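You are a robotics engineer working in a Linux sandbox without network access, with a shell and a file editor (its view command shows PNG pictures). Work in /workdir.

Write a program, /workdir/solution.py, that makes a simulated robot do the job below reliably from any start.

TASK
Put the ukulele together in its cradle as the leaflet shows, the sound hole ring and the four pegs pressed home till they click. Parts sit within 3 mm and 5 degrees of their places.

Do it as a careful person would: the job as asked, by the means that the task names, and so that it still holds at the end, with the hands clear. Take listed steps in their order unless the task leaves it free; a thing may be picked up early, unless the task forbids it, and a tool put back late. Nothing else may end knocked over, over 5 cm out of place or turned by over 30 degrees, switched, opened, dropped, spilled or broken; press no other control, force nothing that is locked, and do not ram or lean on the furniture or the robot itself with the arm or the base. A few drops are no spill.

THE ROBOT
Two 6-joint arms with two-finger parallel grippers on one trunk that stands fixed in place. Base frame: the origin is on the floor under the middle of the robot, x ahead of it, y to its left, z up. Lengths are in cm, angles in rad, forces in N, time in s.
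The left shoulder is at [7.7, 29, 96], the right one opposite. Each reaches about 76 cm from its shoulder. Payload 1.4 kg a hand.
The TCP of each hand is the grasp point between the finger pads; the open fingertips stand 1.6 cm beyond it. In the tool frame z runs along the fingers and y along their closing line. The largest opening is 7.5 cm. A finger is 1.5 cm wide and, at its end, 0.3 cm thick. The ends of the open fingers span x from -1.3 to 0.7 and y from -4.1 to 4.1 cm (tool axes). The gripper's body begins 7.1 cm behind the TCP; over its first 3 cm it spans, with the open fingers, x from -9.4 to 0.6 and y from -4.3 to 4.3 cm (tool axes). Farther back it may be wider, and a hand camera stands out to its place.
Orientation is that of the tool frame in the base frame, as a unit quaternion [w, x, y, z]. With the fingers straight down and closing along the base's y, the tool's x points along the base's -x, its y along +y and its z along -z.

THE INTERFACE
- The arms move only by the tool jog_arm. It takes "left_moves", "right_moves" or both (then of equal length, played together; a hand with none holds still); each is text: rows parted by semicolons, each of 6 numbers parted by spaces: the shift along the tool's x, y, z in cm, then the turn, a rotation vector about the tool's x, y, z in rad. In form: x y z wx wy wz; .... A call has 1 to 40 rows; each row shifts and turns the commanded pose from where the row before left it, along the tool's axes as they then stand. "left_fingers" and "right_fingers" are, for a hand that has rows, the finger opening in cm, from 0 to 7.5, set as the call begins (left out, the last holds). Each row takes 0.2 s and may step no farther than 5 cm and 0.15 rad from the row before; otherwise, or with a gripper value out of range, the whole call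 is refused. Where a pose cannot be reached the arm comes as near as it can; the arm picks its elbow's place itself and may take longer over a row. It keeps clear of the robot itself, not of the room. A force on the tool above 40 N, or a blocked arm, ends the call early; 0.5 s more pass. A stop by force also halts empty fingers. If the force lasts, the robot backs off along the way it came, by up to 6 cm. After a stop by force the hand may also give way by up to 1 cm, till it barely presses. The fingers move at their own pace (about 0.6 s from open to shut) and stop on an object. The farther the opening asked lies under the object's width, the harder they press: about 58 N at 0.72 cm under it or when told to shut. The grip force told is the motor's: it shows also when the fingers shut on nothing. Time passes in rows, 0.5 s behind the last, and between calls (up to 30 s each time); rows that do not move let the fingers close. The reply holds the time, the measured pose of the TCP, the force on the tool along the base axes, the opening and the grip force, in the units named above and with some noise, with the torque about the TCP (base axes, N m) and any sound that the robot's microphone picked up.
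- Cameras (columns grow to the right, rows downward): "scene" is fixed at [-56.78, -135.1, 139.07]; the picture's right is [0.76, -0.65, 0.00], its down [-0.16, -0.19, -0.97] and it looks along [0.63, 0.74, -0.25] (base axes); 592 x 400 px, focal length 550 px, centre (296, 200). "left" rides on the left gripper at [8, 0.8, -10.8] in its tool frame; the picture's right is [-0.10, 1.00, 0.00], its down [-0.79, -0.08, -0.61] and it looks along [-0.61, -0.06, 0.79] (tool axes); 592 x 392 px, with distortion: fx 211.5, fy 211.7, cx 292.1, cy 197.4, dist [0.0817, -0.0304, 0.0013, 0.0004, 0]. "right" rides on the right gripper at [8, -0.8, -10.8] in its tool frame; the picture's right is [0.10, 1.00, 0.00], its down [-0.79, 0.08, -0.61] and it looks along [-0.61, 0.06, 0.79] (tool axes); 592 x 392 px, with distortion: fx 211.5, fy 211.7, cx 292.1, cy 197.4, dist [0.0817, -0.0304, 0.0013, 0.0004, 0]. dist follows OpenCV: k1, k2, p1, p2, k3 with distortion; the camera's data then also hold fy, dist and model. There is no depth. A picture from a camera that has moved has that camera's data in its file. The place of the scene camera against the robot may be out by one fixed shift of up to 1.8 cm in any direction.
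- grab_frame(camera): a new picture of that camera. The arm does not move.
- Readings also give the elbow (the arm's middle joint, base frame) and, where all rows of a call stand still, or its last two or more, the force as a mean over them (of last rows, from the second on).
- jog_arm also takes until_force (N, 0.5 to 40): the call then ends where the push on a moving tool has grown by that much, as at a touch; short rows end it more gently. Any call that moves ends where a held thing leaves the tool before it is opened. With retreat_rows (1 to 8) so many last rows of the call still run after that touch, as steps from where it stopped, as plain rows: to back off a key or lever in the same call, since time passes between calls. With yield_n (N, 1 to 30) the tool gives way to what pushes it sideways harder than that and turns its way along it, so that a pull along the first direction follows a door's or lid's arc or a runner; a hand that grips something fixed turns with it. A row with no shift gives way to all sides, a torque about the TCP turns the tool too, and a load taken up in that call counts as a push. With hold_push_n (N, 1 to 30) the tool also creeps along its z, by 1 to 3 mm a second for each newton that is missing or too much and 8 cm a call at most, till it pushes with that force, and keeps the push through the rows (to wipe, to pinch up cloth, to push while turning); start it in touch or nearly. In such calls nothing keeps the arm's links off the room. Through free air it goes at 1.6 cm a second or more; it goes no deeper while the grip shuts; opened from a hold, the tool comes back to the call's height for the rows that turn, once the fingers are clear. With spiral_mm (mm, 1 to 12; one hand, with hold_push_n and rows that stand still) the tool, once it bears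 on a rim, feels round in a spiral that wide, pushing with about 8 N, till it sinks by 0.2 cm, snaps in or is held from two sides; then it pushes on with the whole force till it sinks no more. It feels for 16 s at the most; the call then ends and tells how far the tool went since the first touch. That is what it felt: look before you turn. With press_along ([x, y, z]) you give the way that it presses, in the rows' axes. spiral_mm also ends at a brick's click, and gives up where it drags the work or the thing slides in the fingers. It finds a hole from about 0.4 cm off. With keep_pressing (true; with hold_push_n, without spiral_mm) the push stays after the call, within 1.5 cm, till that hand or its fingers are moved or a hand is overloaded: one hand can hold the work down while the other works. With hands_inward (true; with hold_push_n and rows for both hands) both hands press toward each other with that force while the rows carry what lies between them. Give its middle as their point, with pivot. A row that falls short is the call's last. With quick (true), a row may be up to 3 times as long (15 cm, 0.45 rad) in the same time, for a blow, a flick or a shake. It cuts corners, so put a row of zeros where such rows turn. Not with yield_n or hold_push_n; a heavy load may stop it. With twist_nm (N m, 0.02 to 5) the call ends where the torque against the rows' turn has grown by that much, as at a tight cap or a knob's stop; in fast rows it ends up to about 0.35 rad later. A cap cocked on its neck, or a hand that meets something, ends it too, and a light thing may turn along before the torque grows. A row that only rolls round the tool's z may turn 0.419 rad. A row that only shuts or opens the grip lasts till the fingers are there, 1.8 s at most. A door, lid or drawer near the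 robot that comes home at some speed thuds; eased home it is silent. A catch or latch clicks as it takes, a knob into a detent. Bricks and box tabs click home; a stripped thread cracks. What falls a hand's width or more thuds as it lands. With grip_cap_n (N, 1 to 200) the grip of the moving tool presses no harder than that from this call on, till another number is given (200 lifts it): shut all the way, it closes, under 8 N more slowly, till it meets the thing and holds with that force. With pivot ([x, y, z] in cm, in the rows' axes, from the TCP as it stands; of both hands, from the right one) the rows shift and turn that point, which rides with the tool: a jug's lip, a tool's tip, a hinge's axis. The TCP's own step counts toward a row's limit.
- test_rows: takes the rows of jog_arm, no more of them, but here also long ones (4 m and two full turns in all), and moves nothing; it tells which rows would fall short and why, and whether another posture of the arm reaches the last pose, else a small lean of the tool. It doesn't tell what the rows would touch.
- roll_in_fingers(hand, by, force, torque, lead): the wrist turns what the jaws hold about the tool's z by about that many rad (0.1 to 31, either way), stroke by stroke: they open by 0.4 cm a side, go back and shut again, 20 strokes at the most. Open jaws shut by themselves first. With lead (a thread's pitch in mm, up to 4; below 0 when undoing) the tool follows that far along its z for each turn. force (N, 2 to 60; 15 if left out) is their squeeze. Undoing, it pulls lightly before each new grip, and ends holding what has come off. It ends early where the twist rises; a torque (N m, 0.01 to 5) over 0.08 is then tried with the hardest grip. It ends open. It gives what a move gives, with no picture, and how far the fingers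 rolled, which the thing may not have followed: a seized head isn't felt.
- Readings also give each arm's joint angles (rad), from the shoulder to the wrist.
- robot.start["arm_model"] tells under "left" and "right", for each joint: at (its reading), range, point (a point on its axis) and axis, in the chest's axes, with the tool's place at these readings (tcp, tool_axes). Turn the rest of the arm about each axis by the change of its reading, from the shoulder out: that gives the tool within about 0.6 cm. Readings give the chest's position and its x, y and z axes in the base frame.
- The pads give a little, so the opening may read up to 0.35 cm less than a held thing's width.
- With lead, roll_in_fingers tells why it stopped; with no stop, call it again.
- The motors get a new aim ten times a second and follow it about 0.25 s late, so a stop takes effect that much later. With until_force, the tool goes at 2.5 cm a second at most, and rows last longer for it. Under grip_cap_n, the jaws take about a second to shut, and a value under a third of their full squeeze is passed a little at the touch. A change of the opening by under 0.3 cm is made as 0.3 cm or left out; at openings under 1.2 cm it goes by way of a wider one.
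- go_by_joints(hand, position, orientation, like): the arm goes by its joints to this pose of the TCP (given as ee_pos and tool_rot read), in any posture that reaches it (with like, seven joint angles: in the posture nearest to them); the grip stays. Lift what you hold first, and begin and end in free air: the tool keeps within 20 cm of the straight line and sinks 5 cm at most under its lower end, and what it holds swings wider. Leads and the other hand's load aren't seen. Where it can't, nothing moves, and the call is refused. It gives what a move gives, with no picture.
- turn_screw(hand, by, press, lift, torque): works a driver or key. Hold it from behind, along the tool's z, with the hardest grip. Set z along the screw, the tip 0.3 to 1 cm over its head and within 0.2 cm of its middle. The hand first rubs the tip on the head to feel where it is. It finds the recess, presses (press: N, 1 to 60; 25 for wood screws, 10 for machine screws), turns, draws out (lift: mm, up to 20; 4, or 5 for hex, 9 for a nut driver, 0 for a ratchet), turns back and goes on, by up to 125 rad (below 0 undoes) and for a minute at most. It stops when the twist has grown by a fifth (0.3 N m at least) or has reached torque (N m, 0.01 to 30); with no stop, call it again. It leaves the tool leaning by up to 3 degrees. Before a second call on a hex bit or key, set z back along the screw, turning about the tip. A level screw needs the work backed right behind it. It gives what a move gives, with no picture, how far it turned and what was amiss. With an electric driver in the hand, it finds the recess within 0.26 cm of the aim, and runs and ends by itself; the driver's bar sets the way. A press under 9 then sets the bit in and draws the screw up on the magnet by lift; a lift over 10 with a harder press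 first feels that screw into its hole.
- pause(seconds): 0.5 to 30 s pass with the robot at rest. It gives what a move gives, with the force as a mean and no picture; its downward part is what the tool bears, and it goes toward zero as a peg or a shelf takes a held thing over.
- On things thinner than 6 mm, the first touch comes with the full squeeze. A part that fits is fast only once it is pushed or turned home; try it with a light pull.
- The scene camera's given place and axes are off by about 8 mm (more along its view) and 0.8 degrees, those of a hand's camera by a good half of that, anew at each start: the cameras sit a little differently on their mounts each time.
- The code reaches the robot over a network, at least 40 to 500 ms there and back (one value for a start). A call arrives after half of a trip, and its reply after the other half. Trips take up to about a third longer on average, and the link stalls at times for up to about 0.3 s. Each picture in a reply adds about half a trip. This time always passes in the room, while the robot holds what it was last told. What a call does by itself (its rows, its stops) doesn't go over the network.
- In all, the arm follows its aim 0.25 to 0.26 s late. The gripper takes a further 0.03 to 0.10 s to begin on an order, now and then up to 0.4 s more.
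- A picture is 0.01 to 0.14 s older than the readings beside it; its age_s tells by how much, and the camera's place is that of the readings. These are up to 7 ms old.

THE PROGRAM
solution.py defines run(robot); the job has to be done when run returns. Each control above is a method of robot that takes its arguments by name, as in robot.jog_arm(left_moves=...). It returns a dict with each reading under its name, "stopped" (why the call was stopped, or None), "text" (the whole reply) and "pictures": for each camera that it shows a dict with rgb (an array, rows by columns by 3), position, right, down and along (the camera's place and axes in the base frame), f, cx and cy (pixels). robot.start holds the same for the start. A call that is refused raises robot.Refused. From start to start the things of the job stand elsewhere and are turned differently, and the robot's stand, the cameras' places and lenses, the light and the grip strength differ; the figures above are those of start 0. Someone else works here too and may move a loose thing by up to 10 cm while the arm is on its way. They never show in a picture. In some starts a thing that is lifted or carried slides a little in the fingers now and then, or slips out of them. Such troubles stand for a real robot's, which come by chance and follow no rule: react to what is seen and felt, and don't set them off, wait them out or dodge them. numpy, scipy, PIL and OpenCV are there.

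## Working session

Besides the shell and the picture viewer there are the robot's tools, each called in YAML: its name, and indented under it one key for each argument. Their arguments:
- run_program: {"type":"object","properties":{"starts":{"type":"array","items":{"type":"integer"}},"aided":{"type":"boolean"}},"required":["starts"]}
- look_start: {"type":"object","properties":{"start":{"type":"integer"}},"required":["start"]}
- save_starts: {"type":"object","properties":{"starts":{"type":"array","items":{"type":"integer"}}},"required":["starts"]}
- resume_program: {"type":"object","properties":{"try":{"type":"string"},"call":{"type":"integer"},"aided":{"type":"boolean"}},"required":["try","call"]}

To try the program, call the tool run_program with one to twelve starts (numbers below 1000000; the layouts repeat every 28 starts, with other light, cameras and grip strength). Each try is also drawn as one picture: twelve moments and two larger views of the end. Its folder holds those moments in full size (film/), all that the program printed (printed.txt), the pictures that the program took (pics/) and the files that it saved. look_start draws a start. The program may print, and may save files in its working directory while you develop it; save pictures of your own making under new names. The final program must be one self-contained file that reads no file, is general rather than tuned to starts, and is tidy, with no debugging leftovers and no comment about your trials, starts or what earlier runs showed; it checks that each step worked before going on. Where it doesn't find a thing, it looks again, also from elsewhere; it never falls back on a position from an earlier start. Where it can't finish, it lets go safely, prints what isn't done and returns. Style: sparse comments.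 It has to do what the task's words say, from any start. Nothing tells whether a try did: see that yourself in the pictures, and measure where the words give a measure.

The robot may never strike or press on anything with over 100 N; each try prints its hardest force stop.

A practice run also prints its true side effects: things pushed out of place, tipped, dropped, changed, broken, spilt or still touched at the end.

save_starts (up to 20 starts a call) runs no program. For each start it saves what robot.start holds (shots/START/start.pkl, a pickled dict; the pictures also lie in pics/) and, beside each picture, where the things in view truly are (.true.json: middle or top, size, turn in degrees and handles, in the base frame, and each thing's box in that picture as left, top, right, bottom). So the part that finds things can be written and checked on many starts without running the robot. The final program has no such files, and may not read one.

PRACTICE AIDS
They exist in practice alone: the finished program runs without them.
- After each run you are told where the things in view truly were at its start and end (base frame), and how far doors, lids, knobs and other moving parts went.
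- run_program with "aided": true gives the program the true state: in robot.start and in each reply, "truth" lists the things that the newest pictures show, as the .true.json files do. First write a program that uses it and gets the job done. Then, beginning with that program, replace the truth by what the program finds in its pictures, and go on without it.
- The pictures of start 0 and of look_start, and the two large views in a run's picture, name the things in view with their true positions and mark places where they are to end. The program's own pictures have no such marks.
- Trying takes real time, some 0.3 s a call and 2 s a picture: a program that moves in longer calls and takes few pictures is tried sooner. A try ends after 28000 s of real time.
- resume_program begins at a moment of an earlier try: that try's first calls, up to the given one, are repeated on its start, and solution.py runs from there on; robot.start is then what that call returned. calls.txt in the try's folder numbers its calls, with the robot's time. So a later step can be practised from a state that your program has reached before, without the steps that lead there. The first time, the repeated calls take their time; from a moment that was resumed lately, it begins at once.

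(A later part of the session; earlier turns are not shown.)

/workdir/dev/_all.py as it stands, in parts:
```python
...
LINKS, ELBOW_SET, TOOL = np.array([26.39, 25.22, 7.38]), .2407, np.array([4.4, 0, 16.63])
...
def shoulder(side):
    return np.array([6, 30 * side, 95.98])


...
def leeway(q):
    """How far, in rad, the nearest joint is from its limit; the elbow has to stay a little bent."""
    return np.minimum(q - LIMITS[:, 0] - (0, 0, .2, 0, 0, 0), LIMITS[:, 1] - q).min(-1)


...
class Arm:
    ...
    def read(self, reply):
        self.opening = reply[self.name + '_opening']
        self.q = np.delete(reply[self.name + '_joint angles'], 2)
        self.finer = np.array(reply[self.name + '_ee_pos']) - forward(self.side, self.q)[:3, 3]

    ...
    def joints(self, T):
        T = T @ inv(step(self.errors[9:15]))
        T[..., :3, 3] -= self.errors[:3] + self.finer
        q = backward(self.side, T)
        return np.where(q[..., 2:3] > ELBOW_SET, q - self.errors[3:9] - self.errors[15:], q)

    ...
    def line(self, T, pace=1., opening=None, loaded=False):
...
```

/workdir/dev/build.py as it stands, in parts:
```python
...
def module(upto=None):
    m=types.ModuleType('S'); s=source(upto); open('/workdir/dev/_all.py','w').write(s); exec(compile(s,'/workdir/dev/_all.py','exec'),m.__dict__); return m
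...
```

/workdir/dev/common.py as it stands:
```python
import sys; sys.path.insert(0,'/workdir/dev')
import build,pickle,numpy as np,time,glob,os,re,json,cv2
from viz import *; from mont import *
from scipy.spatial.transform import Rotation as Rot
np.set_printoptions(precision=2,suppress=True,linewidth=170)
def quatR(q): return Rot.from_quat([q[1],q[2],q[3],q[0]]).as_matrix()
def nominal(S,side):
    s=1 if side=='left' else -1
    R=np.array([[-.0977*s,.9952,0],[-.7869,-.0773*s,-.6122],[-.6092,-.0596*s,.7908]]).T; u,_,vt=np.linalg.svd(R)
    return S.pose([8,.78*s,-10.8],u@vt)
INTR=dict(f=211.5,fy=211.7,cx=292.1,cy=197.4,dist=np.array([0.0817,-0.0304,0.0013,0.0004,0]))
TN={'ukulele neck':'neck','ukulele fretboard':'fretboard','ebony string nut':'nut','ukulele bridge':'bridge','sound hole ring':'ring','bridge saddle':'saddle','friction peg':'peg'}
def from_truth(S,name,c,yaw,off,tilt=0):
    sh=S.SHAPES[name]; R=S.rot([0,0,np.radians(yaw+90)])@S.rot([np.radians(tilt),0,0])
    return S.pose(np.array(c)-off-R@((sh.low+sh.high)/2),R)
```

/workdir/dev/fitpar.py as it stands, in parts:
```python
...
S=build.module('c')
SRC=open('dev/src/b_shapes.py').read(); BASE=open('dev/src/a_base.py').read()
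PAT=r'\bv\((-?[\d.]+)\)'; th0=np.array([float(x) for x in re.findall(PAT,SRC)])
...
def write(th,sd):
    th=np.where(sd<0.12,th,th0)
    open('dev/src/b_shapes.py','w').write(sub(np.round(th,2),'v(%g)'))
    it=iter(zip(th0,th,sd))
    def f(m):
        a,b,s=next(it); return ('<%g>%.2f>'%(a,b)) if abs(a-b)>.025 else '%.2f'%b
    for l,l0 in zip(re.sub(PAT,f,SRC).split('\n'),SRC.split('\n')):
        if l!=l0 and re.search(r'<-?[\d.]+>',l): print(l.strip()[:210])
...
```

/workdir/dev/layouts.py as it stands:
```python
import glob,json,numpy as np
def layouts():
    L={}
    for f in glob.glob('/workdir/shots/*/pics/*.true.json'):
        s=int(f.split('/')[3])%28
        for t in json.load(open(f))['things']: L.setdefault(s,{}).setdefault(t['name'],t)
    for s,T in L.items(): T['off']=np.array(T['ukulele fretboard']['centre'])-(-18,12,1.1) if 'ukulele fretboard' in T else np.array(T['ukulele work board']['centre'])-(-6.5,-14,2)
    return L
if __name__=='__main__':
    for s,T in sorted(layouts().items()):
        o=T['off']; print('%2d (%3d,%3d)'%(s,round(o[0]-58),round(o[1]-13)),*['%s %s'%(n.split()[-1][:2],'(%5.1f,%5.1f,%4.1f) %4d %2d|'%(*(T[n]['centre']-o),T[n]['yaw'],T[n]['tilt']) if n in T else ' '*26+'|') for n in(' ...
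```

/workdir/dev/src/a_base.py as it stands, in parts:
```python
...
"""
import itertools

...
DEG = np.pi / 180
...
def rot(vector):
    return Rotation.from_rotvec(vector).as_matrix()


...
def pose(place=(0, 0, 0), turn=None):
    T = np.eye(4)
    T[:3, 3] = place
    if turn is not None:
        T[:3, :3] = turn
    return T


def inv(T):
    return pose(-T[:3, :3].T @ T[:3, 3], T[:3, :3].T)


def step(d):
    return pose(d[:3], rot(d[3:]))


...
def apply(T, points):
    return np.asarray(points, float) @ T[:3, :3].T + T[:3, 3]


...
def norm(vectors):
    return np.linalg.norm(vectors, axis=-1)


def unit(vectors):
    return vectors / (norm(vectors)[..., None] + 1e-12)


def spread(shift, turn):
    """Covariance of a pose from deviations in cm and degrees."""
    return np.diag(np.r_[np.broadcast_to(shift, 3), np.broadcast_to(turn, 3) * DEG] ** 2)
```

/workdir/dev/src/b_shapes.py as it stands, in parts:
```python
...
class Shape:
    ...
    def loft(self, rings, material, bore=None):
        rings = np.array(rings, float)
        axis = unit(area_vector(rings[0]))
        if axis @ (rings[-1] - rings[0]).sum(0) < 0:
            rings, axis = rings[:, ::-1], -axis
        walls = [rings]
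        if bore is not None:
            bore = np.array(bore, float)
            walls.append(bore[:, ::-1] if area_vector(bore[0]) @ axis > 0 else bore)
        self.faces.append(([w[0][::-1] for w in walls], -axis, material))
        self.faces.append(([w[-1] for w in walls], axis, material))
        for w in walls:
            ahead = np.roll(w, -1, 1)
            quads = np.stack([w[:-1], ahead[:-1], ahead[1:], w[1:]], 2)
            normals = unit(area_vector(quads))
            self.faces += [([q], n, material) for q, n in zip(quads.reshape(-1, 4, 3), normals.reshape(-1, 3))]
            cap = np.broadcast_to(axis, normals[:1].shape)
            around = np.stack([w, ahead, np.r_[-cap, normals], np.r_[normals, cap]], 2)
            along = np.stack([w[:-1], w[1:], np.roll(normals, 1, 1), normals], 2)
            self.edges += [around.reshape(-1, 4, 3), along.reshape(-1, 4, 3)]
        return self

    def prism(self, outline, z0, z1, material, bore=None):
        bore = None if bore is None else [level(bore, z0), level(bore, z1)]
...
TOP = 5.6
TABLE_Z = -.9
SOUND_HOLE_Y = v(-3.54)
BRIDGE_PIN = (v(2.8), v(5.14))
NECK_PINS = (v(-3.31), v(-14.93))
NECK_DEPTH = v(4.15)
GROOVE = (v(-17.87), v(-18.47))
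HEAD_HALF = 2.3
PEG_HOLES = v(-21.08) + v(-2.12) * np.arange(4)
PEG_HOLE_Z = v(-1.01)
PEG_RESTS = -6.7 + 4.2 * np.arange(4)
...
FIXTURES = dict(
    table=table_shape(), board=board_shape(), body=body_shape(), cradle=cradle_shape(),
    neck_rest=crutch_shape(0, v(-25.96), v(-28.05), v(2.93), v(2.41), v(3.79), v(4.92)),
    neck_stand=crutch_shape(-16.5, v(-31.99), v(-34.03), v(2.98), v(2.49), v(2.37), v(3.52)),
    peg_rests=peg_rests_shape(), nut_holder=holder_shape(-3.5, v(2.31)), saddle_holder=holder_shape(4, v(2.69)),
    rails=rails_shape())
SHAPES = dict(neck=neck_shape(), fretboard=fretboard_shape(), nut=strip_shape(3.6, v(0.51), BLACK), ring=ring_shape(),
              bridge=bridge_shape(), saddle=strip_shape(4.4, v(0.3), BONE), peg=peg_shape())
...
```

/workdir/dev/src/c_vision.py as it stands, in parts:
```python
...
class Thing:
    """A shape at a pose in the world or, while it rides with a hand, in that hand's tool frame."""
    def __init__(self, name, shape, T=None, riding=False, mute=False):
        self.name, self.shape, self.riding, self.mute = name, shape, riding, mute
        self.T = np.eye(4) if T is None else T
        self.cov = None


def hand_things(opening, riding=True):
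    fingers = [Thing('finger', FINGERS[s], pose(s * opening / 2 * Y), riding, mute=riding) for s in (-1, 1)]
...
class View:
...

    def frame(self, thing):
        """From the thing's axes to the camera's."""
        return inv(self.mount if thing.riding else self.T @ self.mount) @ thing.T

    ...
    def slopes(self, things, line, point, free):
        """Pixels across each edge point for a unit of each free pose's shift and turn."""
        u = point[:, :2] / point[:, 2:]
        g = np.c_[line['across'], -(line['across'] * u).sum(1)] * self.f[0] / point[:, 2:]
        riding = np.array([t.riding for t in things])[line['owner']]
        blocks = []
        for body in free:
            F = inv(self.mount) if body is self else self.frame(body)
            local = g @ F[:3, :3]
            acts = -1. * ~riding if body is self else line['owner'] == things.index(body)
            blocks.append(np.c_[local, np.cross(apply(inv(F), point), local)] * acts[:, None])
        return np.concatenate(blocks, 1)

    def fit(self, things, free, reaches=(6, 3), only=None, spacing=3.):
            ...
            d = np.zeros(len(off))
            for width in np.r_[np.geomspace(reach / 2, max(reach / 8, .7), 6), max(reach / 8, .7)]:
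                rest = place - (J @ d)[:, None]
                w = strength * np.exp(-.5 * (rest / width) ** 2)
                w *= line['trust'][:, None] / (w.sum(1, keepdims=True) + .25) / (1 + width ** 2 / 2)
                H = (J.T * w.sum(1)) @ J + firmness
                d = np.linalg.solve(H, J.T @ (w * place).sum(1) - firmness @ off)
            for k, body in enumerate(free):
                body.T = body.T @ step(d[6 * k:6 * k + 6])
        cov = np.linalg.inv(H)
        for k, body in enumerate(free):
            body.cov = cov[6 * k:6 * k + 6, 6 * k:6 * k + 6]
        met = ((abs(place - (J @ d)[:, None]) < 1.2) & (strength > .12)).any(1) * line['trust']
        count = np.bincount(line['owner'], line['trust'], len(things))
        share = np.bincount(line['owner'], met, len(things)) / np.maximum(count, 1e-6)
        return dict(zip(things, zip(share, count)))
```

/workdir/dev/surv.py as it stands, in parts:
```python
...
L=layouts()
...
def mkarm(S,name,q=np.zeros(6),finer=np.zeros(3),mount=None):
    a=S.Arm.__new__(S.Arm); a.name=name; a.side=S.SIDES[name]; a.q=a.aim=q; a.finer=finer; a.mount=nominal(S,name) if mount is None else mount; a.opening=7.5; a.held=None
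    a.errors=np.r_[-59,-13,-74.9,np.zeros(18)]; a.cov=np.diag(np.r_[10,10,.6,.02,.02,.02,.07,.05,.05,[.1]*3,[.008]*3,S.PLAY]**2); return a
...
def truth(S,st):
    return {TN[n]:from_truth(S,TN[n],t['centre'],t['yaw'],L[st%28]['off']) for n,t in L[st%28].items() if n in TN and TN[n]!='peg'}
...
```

View /workdir/dev/m.png

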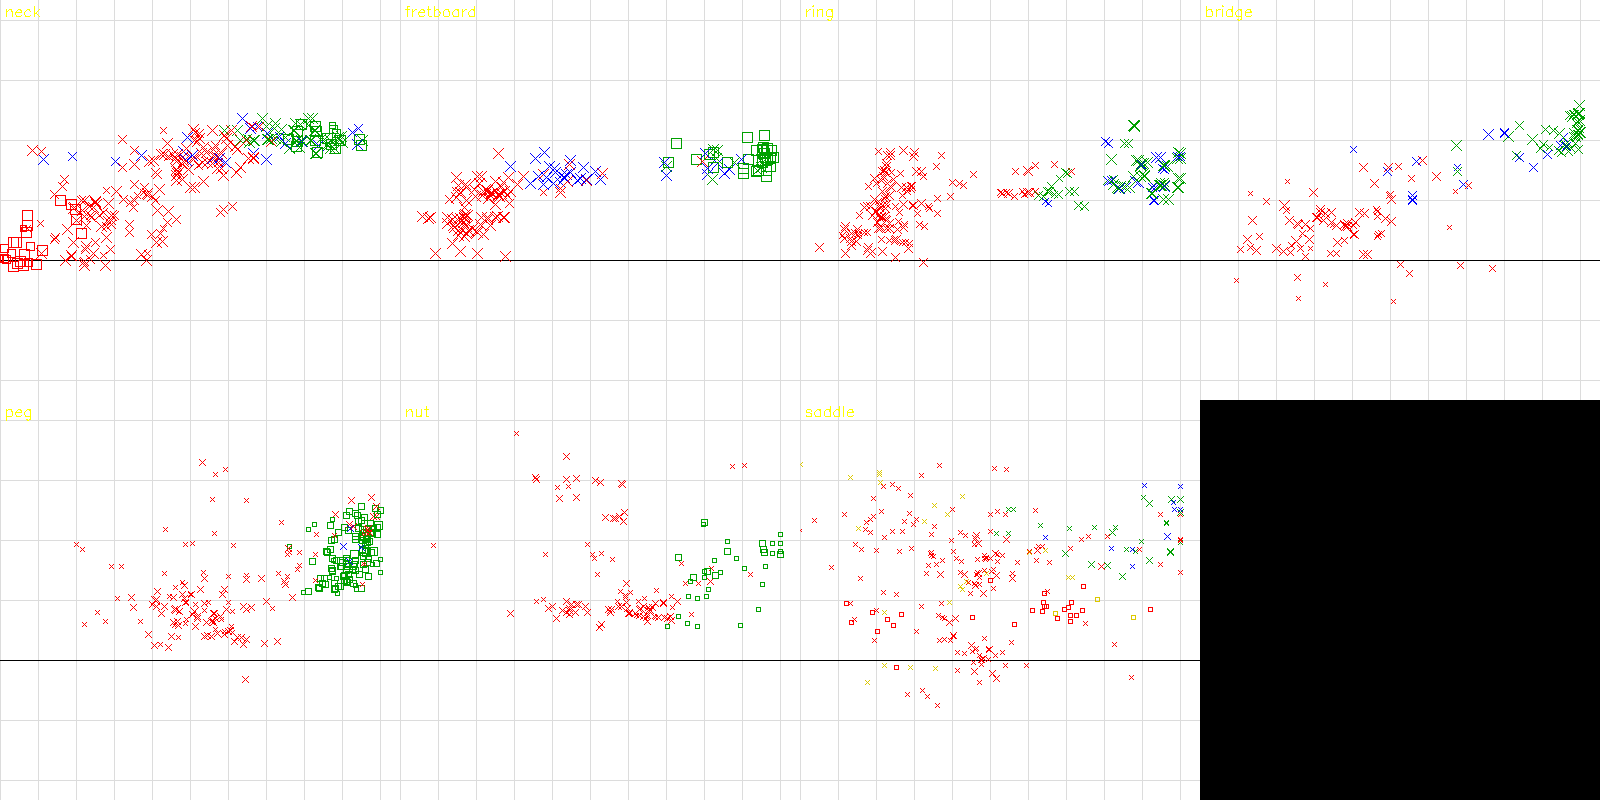

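```bash
cd /workdir; python - <<'EOF'
v=open('dev/src/c_vision.py').read()
v=v.replace("""        self.cov = None


def hand_things""","""        self.cov, self.riders = None, []

    def move_to(self, T):
        for rider in self.riders:
            rider.T = T @ inv(self.T) @ rider.T
        self.T = T


def hand_things""")
v=v.replace("acts = -1. * ~riding if body is self else line['owner'] == things.index(body)","acts = -1. * ~riding if body is self else np.array([t is body or t in body.riders for t in things])[line['owner']]")
v=v.replace("body.T = body.T @ step(d[6 * k:6 * k + 6])","body.move_to(body.T @ step(d[6 * k:6 * k + 6]))")
v=v.replace('''    def frame(self, thing):''','''    def move_to(self, T):
        self.T = T

    def frame(self, thing):''')
open('dev/src/c_vision.py','w').write(v)
s=open('dev/src/b_shapes.py').read()
s=s.replace('''        return self

    def cast(''','''        self.points = np.concatenate([np.linspace(a, b, 1 + int(norm(b - a)), endpoint=False) for a, b in self.edges[:, :2]])
        self.points = self.points[np.unique(np.round(self.points / .4), axis=0, return_index=True)[1]]
        return self

    def cast(''')
open('dev/src/b_shapes.py','w').write(s)
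EOF
cat > dev/src/f_parts.py <<'EOF'
# ---------------------------------------------------------------- the kit

HALF_TURNS = [pose(turn=rot(np.pi * axis)) for axis in (0 * Z, Z, X, Y)]
RESTING = {kind: [rot(angle * DEG * X) for angle in dict(neck=[5], nut=[0, 90], saddle=[0, 90]).get(kind, [0])] for kind in SHAPES}
HOLDERS = dict(neck=[pose((-16.5, -17.95, NECK_DEPTH))], fretboard=[pose((-18, 19.41, .8))], nut=[pose((-3.5, 20.5, .75))],
               saddle=[pose((4, 20.5, .75))], peg=[pose((x, -44.4, 1.6), rot(np.pi / 2 * Z)) for x in PEG_RESTS])
SYMMETRIES = dict(ring=[pose(turn=rot(a * DEG * Z)) for a in range(0, 360, 15)], peg=HALF_TURNS[::2], nut=HALF_TURNS[:2], saddle=HALF_TURNS[:2])


class Part(Thing):
    def __init__(self, kind):
        super().__init__(kind, SHAPES[kind])
        self.found, self.flat, self.seat = False, False, None
        self.middle = (self.shape.low + self.shape.high) / 2

    def doubt(self, shift, turn, upright=True):
        """Covariance of the pose from deviations about the part's middle, in the axes it is given in or its own."""
        R = self.T[:3, :3].T if upright else np.eye(3)
        A = np.block([[R, np.cross(np.eye(3), self.middle) @ R], [np.zeros((3, 3)), R]])
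        return A @ spread(shift, turn) @ A.T

    def loosen(self, shift, turn):
        """Allows for a move; a part that lies flat can only slide."""
        freedom = .08 if self.flat else 1
        self.cov = self.cov + self.doubt((shift, shift, shift * freedom), (turn * freedom, turn * freedom, turn))


class Seat:
    """Where a part belongs on its carrier. It goes in along `way` and engages `entry` cm before it is home;
    it may be let go `short` of that. `probes` are the points of the part that have to meet."""

    def __init__(self, kind, carrier, T, entry, short, probes, way=-Z):
        self.kind, self.carrier, self.local, self.entry, self.short = kind, carrier, T, entry, short
        self.probes, self.local_way = np.array(probes, float), way

    @property
    def T(self):
        return self.carrier.T @ self.local

    @property
    def way(self):
        return self.T[:3, :3] @ self.local_way


def seats_of(body, neck, bridge):
    """In the leaflet's order."""
    seats = [Seat('neck', body, pose((0, -12, TOP)), NECK_DEPTH, .3, [(0, 0, -NECK_DEPTH), (0, 1.5, -NECK_DEPTH)]),
             Seat('fretboard', neck, pose(), .52, .28, [(0, y, 0) for y in NECK_PINS]),
             Seat('nut', neck, pose((0, np.mean(GROOVE), -.32)), .84, .25, [(-1.8, 0, 0), (1.8, 0, 0)]),
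             Seat('ring', body, pose((0, SOUND_HOLE_Y, TOP)), .78, .6, [(0, 0, -.78)]),
             Seat('bridge', body, pose((0, BRIDGE_PIN[1], TOP)), .52, .28, [(-BRIDGE_PIN[0], 0, 0), (BRIDGE_PIN[0], 0, 0)]),
             Seat('saddle', bridge, pose((0, -.51, .3)), .5, .28, [(-2.2, 0, 0), (2.2, 0, 0)])]
    for k in (0, 2, 1, 3):
        T = pose((0, PEG_HOLES[k], PEG_HOLE_Z)) @ HALF_TURNS[k % 2] @ pose((4.38 - HEAD_HALF) * X)
        seats.append(Seat('peg', neck, T, 4.38, 0, [(0, 0, 0)], X))
    return seats


class Grasps:
    """Poses of the tool in a part's axes, with the part's width between the pads, a cost,
    the part's axis that points up, and whether the grasp serves to fit the part."""

    def __init__(self, kind):
        self.rows = []
        getattr(self, kind)()
        self.T, self.width, self.cost, self.up, self.final = map(np.array, zip(*self.rows))

    def add(self, centre, closing, width, height, bite, cost=0., tilts=(0,), tilt_cost=0., up=Z, final=True):
        """Grasps across a section of the part; the fingers end `bite` below its top, lean about
        their closing line and may be tilted about the part's length."""
        pad = np.array([(x, 0, z) for z in np.linspace(-1, 1.5, 26) for x in np.linspace(-.6 - .86 * (1.5 - z), .6, 15)])
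        for y, tilt, lean in itertools.product((closing, -closing), sorted({s * t for t in tilts for s in (-1, 1)}), np.arange(-60, 61, 7.5)):
            B = np.array([np.cross(up, y), y, -up]).T @ rot(tilt * DEG * X)
            c, s, turned = np.cos(tilt * DEG), abs(np.sin(tilt * DEG)), pad @ rot(lean * DEG * Y).T
            depth = turned[:, 2] - turned[:, 2].max() + bite
            shift = (-turned[(depth > 0) & (depth < height), 0].mean(), 0, (width * s - height * c) / 2 + bite - turned[:, 2].max())
            self.rows.append((pose(centre + B @ shift, B @ rot(lean * DEG * Y)), width * c + height * s,
                              cost + tilt_cost * abs(tilt) + (lean / 55) ** 2, up, final))

    def neck(self):
        for y in (-7, -9, -11, -12.5):
            self.add((0, y, -.35), X, 4.4 + .044 * y, .7, 1.2, .2 * abs(y + 11), (0, 7, 14, 21, 28, 35), .06)

    def fretboard(self):
        for y in (-2.5, -5, -7.5, -10, -12.5):
            self.add((0, y, .26), X, 4.38 + .046 * y, .52, .48, .1 * abs(y + 7.5), (0, 7), .08)

    def strip(self, length, thickness, bite):
        self.add((0, 0, .55), Y, thickness, 1.1, bite)
        self.add((0, 0, .55), X, length, 1.1, .6, 1.)
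        for up in (Y, -Y):
            self.add((0, 0, .55), X, length, thickness, thickness - .02, 1., up=up, final=False)

    def nut(self):
        self.strip(3.6, .51, .45)

    def saddle(self):
        self.strip(4.4, .3, .55)

    def ring(self):
        for a in range(0, 180, 15):
            self.add((0, 0, .16), rot(a * DEG * Z)[0], 5.6, .32, .6)

    def bridge(self):
        self.add((0, 0, .4), Y, 2.18, .8, .62)
        self.add((0, 0, .4), X, 6.8, .8, .62, 2.)
        for x in (-1.6, 1.6):
            self.add((x, 0, .4), Y, 2.18, .8, .62, .6)

    def peg(self):
        self.add((-6.3, 0, 0), Y, 1.9, .64, .62, 0, (0, 8, 16), .07)
        self.add((-3.1, 0, 0), Y, .65, .65, .62, .5, (0, 12, 24, 36), .02, final=False)


GRASPS = {kind: Grasps(kind) for kind in SHAPES}
EOF
cat > dev/src/g_space.py <<'EOF'
# ---------------------------------------------------------------- room to move

CELL, CORNER, GRID = .1, np.array([-45, -80]), (750, 1350)
MARGINS = (.1, .2, .4, .8)
# The leaflet, and the leads that lie on either side of the board: x, y and height.
KEEP_OUT = ((15.5, 19, -34, 9, 4), (19, 30, -34, 9, 25), (-1.2, 30, 29.7, 55, .4), (-1.2, 30, -80, -57.6, .4))


def cells(points):
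    i, j = np.moveaxis(((points[..., :2] - CORNER) / CELL).astype(int), -1, 0)
    return np.clip(i, 0, GRID[0] - 1), np.clip(j, 0, GRID[1] - 1)


def stamp(heights, shape, T):
    corners = apply(T, shape.points)
    (i0, i1), (j0, j1) = cells(np.array([corners.min(0) - .3, corners.max(0) + .5]))
    plan = np.stack(np.meshgrid(np.arange(i0, i1), np.arange(j0, j1), indexing='ij'), -1)
    eye = corners.mean(0) + 300 * Z
    rays = np.c_[(plan.reshape(-1, 2) + .5) * CELL + CORNER - eye[:2], np.full(plan.size // 2, -300.)]
    depth = shape.cast(apply(inv(T), eye), rays @ T[:3, :3])[0].reshape(plan.shape[:2])
    heights[i0:i1, j0:j1] = np.maximum(heights[i0:i1, j0:j1], eye[2] - 300 * depth)


def fixed_heights():
    heights = np.full(GRID, TABLE_Z, np.float32)
    for x0, x1, y0, y1, z in ((-22.5, 9.5, -54, 26, 0), *KEEP_OUT):
        (i0, i1), (j0, j1) = cells(np.array([(x0, y0), (x1, y1)]))
        heights[i0:i1 + 1, j0:j1 + 1] = z
    for name, shape in FIXTURES.items():
        if name not in ('table', 'board'):
            stamp(heights, shape, np.eye(4))
    return heights


def hand_points():
    """Points on the fingertips and on the rest of the hand; the fourth number is the side that they open to."""
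    def finger(levels):
        for z, side in itertools.product(levels, (-1, 1)):
            back, thick = (np.interp(z, (-5.5, -1.13, 1.49), values) for values in ((-6.25, -2.84, -.58), (2.56, .73, .26)))
            yield from ((x, side * y, z, side) for x in np.linspace(back, .62, 3 if z > -2 else 4) for y in (0, thick))

    carriers = [(x, side * 3.3, z, side) for x in (-9, -6, -3, .9) for z in (-6, -9) for side in (-1, 1)]
    palm = [(x, y, z, 0) for x in (-9.4, -4, .9) for y in (-4.7, -1.6, 1.6, 4.7) for z in (-7, -10)]
    camera = [(x, y, z, 0) for x, z in ((4, -11), (7, -10), (9, -9.8), (10.4, -11.4), (10, -13)) for y in (-2, 0, 2)]
    return np.array(list(finger((1.49, .9, .1)))), np.array([*finger((-1.13, -2.5, -4, -5.5)), *carriers, *palm, *camera])


FIXED_HEIGHTS = fixed_heights()
TIPS, HULL = hand_points()


class Space:
    """The heights of all that is in the way, widened by several margins."""

    def __init__(self, placed):
        self.heights = FIXED_HEIGHTS.copy()
        for shape, T in placed:
            stamp(self.heights, shape, T)
        widened = lambda r: cv2.dilate(self.heights, np.ones((2 * round(r / CELL) + 1,) * 2, np.uint8))
        self.fine = [widened(r) - .04 for r in MARGINS]
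        self.coarse = [widened(3 * r) + 1.5 * r for r in MARGINS]

    @staticmethod
    def clear(maps, points):
        """How many of the margins each set of points keeps."""
        where = cells(points)
        return sum((points[..., 2] > m[where]).all(-1) for m in maps)

    def room(self, arm, T, opening, load=np.zeros((0, 3))):
        place = lambda p: p @ np.swapaxes(T[:, :3, :3], 1, 2) + T[:, None, :3, 3]
        opened = lambda p: place(p[:, :3] + np.multiply.outer(opening * np.ones(len(T)) / 2, np.outer(p[:, 3], Y)))
        wrist = place(-TOOL[None])
        ahead = unit((wrist - shoulder(arm.side) - arm.errors[:3]) * (1, 1, 0))
        ahead = unit(np.cross(np.cross(T[:, None, :3, 2], ahead), T[:, None, :3, 2]))
        motors = [wrist + reach * ahead + 4 * d for reach in (0, 6) for d in (-Z, X, -X, Y, -Y)]
        return np.minimum(self.clear(self.fine, np.concatenate([opened(TIPS), place(load)], 1)),
                          self.clear(self.coarse, np.concatenate([opened(HULL), *motors], 1)))


# ---------------------------------------------------------------- planning

GAP, HOVER = .6, 5.5
CRAMPED = np.array([np.inf, 2.2, 1, .3, 0])
Route = collections.namedtuple('Route', 'cost arm grasp target')


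def backed(T, distance):
    return T @ pose(-distance * Z)


def moved(T, by):
    return pose(by) @ T


def opening_for(width, gap=GAP):
    return np.minimum(width + 2 * gap, 7.5)


def strain(arm, poses, checks=()):
    """Cost of holding each of many stacks of tool poses; infinite out of reach or in collision."""
    slack = np.min([leeway(arm.joints(T)) for T in poses], 0)
    cost = np.where(slack > .02, 14 * np.maximum(.35 - slack, 0) ** 2, np.inf)
    for space, T, opening in checks:
        able = np.isfinite(cost)
        cost[able] += CRAMPED[space.room(arm, T[able], np.broadcast_to(opening, cost.shape)[able])] / len(checks)
    return cost


def strain_lying(arm, grasps, chosen, T, space=None):
    """Cost of the chosen grasps on a part that lies at T (one pose or many)."""
    tool = T[..., None, :, :] @ grasps.T[chosen]
    checks = [(space, backed(tool, d), opening_for(grasps.width[chosen])) for d in ((0, 1.2) if space else ())]
    return strain(arm, [tool, backed(tool, HOVER), moved(tool, 2.5 * Z)], checks)


def strain_seated(arm, seat, space):
    """For each grasp, the least cost of fitting the part with it, and the part's turn in the seat for that."""
    grasps, turns = GRASPS[seat.kind], np.array(SYMMETRIES.get(seat.kind, [np.eye(4)]))
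    tool = (seat.T @ turns)[:, None] @ grasps.T
    ends = [moved(tool, -d * seat.way) for d in (seat.short, seat.entry + 1)]
    opening = opening_for(grasps.width, .35)
    cost = strain(arm, [tool, ends[1], backed(ends[0], 3)], [(space, T, opening) for T in ends])
    cost[:, ~grasps.final] = np.inf
    return cost.min(0), turns[cost.argmin(0)]


def free_spots(part, space):
    """Poses in which the part can be put down on the board, and what it costs that they are cramped."""
    turn = RESTING[part.name][0]
    points = (part.shape.points - part.middle) @ turn.T
    height = -points[:, 2].min()
    spots = np.array([pose((x, y, height), rot(a * DEG * Z) @ turn) @ pose(-part.middle)
                      for x in np.arange(-20, -4, 3) for y in np.arange(-40, 23, 3) for a in range(0, 360, 30)])
    points = part.shape.points[::1 + len(points) // 150] @ np.swapaxes(spots[:, :3, :3], 1, 2) + spots[:, None, :3, 3]
    on_board = (abs(points[..., :2] - (-6.5, -14)) < (15, 39)).all((1, 2))
    room = space.clear(space.coarse, points + 1.25 * Z) * (space.clear(space.fine, points + .1 * Z) == 4) * on_board
    return spots[room > 0], CRAMPED[room[room > 0]] / 2


def plan(arms, part, seat, now, then, avoid):
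    """The best next move of a part: into its seat, or to a spot on the board from which that is easier.

    `now` is the space for this move, `then` the one in which the part will be fitted.
    """
    grasps = GRASPS[part.name]
    upright = np.flatnonzero(grasps.up @ part.T[2, :3] > .6)
    take, fit, routes = {}, {}, [Route(np.inf, None, None, None)]
    for arm in arms:
        take[arm] = np.full(len(grasps.T), np.inf)
        take[arm][upright] = (grasps.cost + avoid(arm))[upright] + strain_lying(arm, grasps, upright, part.T, now)
        fit[arm], turns = strain_seated(arm, seat, then)
        direct = take[arm] + fit[arm]
        if then is not now:
            direct[upright] += strain_lying(arm, grasps, upright, part.T, then) - strain_lying(arm, grasps, upright, part.T, now).clip(0, 99)
        k = direct.argmin()
        routes.append(Route(direct[k], arm, k, (seat, turns[k])))
        fit[arm] = fit[arm] + grasps.cost + np.where(grasps.up[:, 2] > .6, 0, np.inf)
    best = min(routes, key=lambda route: route.cost)
    if best.cost < 3.5:
        return best

    def leg(costs, spots, space=None):
        table = np.full((len(spots), len(arms), len(grasps.T)), np.inf)
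        for k, arm in enumerate(arms):
            chosen = np.argsort(costs[arm])[:60]
            table[:, k, chosen] = costs[arm][chosen] + strain_lying(arm, grasps, chosen, spots, space)
        return table.reshape(len(spots), len(arms) * len(grasps.T))

    spots, extra = free_spots(part, then)
    extra = extra + 2.5 + .004 * norm(apply(part.T, part.middle) - spots[:, :3, :3] @ part.middle - spots[:, :3, 3])
    first = np.argsort(extra + leg(take, spots).min(1) + leg(fit, spots).min(1))[:80]
    put, total = leg(take, spots[first], now), extra[first] + leg(fit, spots[first], then).min(1)
    for spot, costs, rest in zip(spots[first], put, total):
        k, grasp = divmod(costs.argmin(), len(grasps.T))
        routes.append(Route(costs.min() + rest, arms[k], grasp, spot))
    return min(routes, key=lambda route: route.cost)
EOF
sed -i 's/^import itertools/import collections\nimport itertools/' dev/src/a_base.py
cat > dev/t8.py <<'EOF'
from surv import *
t0=time.time(); S=build.module('g'); print('load',time.time()-t0,{k:len(g.T) for k,g in S.GRASPS.items()})
TILT={'ukulele neck':1}
def world(st):
    arms=[mkarm(S,n) for n in S.SIDES]
    for a in arms: a.errors[:3]=-L[st]['off']
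    parts=[]
    tr=truth(S,st)
    for kind in ('neck','fretboard','nut','ring','bridge','saddle'):
        p=S.Part(kind); p.T=tr.get(kind,S.HOLDERS.get(kind,[None])[0]); parts.append(p)
        if kind=='neck':
            t=L[st]['ukulele neck']; p.T=from_truth(S,kind,t['centre'],t['yaw'],L[st]['off'],t['tilt'] if t['tilt']<6 or st==15 else -t['tilt'])
        if kind in('ring','bridge') and [t for n,t in L[st].items() if TN.get(n)==kind][0]['tilt']>5:
            t=[t for n,t in L[st].items() if TN.get(n)==kind][0]; c=S.apply(p.T,p.middle)
            ax=-S.X if kind=='ring' else -S.Y; p.T=S.pose(c,S.rot(ax*t['tilt']*S.DEG))@S.pose(-c)@p.T
    for T in S.HOLDERS['peg'][::-1]: p=S.Part('peg'); p.T=T; parts.append(p)
    return arms,parts
def desc(p,r):
    if r.arm is None or not np.isfinite(r.cost): return 'NONE'
    G=S.GRASPS[p.name].T[r.grasp]; lean=np.degrees(np.arcsin(abs(G[2,0]))); tilt=np.degrees(np.arcsin(abs(G[2,1])))
    return '%s%.1f l%d t%d%s'%(r.arm.name[0].upper(),r.cost,round(lean),round(tilt),'e' if S.GRASPS[p.name].width[r.grasp]>3 and p.name in('nut','saddle','bridge') else '')
if __name__=='__main__':
  for st in map(int,sys.argv[1:]):
    arms,parts=world(st); body=S.Thing('body',S.FIXTURES['body']); seats=S.seats_of(body,parts[0],parts[4]); t0=time.time()
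    print('L%d'%st,(L[st]['off'][:2]-(58,13)).round(),end=' ')
    for p,seat in zip(parts,seats):
        sp=S.Space([(o.shape,o.T) for o in parts if o is not p]); print(p.name[:2]+':',end='')
        for k in range(3):
            r=S.plan(arms,p,seat,sp,sp,lambda a:0); print(desc(p,r),end='')
            if not np.isfinite(r.cost) or isinstance(r.target,tuple): break
            p.T=r.target; print('>',end='')
        p.T=seat.T; print(' |',end=' ')
    print('%.0fs'%(time.time()-t0))
EOF
cd dev; python t8.py 1 0 3 4 7 11 12 13 14 15 16 17 18 19 22 23 5
```

```text
load 0.3713188171386719 {'neck': 1496, 'fretboard': 510, 'nut': 136, 'ring': 408, 'bridge': 136, 'saddle': 136, 'peg': 408}
L1 [0. 0.] ne:R0.9 l30 t7 | fr:R1.3 l45 t0 | nu:L2.8 l7 t0>R0.2 l22 t0 | ri:L0.2 l22 t0 | br:L0.2 l22 t0 | sa:L1.6 l45 t0 | pe:R2.0 l14 t16 | pe:R0.7 l15 t8 | pe:R3.2 l7 t0>R0.6 l38 t0 | pe:R1.9 l38 t0 | 1s
L0 [5. 0.] ne:R1.7 l21 t21 | fr:NONE | nu:L3.1 l15 t0>R0.3 l30 t0 | ri:L0.5 l38 t0 | br:L0.3 l30 t0 | sa:NONE | pe:NONE | pe:R2.9 l14 t16 | pe:NONE | pe:R4.2 l7 t0>R1.5 l45 t0 | 2s
L3 [ 0. -5.] ne:R0.5 l0 t7 | fr:R1.0 l45 t0 | nu:L2.7 l7 t0>R0.1 l15 t0 | ri:L0.3 l30 t0 | br:L2.2 l53 t0 | sa:L0.2 l22 t0 | pe:NONE | pe:R0.8 l7 t8 | pe:R3.2 l7 t0>R0.6 l38 t0 | pe:R1.9 l38 t0 | 2s
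L4 [0. 5.] ne:R1.1 l37 t7 | fr:L1.6 l38 t0 | nu:L2.8 l7 t0>R0.2 l22 t0 | ri:L0.2 l22 t0 | br:L0.1 l15 t0 | sa:L1.3 l45 t0 | pe:R1.6 l22 t16 | pe:R0.6 l15 t8 | pe:R3.2 l7 t0>R0.6 l38 t0 | pe:R1.9 l38 t0 | 1s
L7 [5. 5.] ne:R2.2 l28 t21 | fr:NONE | nu:L3.2 l22 t0>R0.5 l38 t0 | ri:L0.3 l30 t0 | br:NONE | sa:L0.5 l38 t0 | pe:NONE | pe:R2.1 l22 t16 | pe:NONE | pe:R4.8 l7 t0>R2.1 l45 t0 | 2s
L11 [5. 5.] ne:L4.9 l0 t0>R1.9 l28 t21 | fr:NONE | nu:L3.2 l22 t0>R0.5 l38 t0 | ri:L0.3 l30 t0 | br:R3.8 l30 t0>L0.3 l30 t0 | sa:L0.4 l30 t0 | pe:NONE | pe:R2.1 l22 t16 | pe:NONE | pe:R4.8 l7 t0>R2.1 l45 t0 | 2s
L12 [  0. -10.] ne:R0.4 l0 t7 | fr:R1.2 l22 t7 | nu:L2.7 l7 t0>R0.1 l15 t0 | ri:L0.5 l38 t0 | br:R1.5 l45 t0 | sa:L0.4 l30 t0 | pe:NONE | pe:R2.3 l7 t16 | pe:R3.3 l22 t0>R0.6 l38 t0 | pe:R1.9 l38 t0 | 2s
L13 [-10.  10.] ne:L0.2 l22 t0 | fr:L0.1 l7 t0 | nu:L0.3 l30 t0 | ri:L0.0 l0 t0 | br:L2.1 l0 t0e | sa:L0.3 l22 t0 | pe:R0.2 l7 t0 | pe:R0.0 l0 t0 | pe:R0.4 l22 t0 | pe:R0.1 l15 t0 | 1s
L14 [10.  5.] ne:R3.5 l30 t35 | fr:NONE | nu:L3.6 l30 t0>R0.7 l45 t0 | ri:L0.7 l45 t0 | br:L5.2 l7 t0e>L0.5 l38 t0 | sa:NONE | pe:NONE | pe:NONE | pe:NONE | pe:NONE | 3s
L15 [0. 0.] ne:R0.7 l7 t7 | fr:R1.3 l45 t0 | nu:L2.8 l7 t0>R0.2 l22 t0 | ri:L0.2 l22 t0 | br:L2.2 l53 t0 | sa:L0.4 l30 t0 | pe:R2.0 l14 t16 | pe:R0.7 l15 t8 | pe:R3.2 l7 t0>R0.6 l38 t0 | pe:R1.9 l38 t0 | 1s
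L16 [  0. -10.] ne:R0.8 l15 t7 | fr:R1.2 l22 t7 | nu:L2.7 l7 t0>R0.1 l15 t0 | ri:L0.5 l38 t0 | br:L3.1 l53 t0e | sa:L0.5 l38 t0 | pe:NONE | pe:R2.3 l7 t16 | pe:R3.3 l22 t0>R0.6 l38 t0 | pe:R1.9 l38 t0 | 1s
L17 [ 0. 10.] ne:R4.2 l7 t0>L1.3 l29 t14 | fr:L1.1 l38 t0 | nu:L1.1 l53 t0 | ri:L0.2 l15 t0 | br:L0.1 l15 t0 | sa:L0.3 l30 t0 | pe:R1.6 l22 t16 | pe:R0.6 l15 t8 | pe:R3.9 l0 t0>R1.3 l45 t0 | pe:R2.5 l38 t0 | 1s
L18 [ 5. -5.] ne:R1.7 l14 t21 | fr:NONE | nu:L3.0 l15 t0>R0.3 l30 t0 | ri:L0.5 l38 t0 | br:L5.0 l7 t0e>L0.4 l30 t0 | sa:NONE | pe:NONE | pe:NONE | pe:NONE | pe:R4.1 l7 t0>R1.5 l45 t0 | 3s
L19 [-5.  5.] ne:R1.4 l15 t7 | fr:R0.9 l45 t0 | nu:L1.1 l53 t0 | ri:L0.0 l7 t0 | br:L0.0 l7 t0 | sa:NONE | pe:R0.8 l15 t8 | pe:R0.0 l0 t0 | pe:R0.4 l30 t0 | pe:R0.4 l30 t0 | 1s
L22 [10.  0.] ne:R2.4 l12 t35 | fr:NONE | nu:L3.6 l30 t0>R0.7 l45 t0 | ri:L0.7 l45 t0 | br:L1.7 l38 t0 | sa:NONE | pe:NONE | pe:NONE | pe:NONE | pe:NONE | 2s
L23 [  0. -10.] ne:R0.4 l0 t7 | fr:R1.2 l22 t7 | nu:L2.7 l7 t0>R0.1 l15 t0 | ri:L0.5 l38 t0 | br:L0.3 l30 t0 | sa:L2.4 l45 t0e | pe:NONE | pe:R2.3 l7 t16 | pe:R3.3 l22 t0>R0.6 l38 t0 | pe:R1.9 l38 t0 | 2s
L5 [ 0. 10.] ne:L1.3 l29 t14 | fr:L1.0 l38 t0 | nu:L1.1 l53 t0 | ri:L0.2 l22 t0 | br:L0.1 l15 t0 | sa:L0.7 l45 t0 | pe:R1.6 l22 t16 | pe:R0.6 l15 t8 | pe:R3.9 l0 t0>R1.3 l45 t0 | pe:R2.5 l38 t0 | 1s
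```

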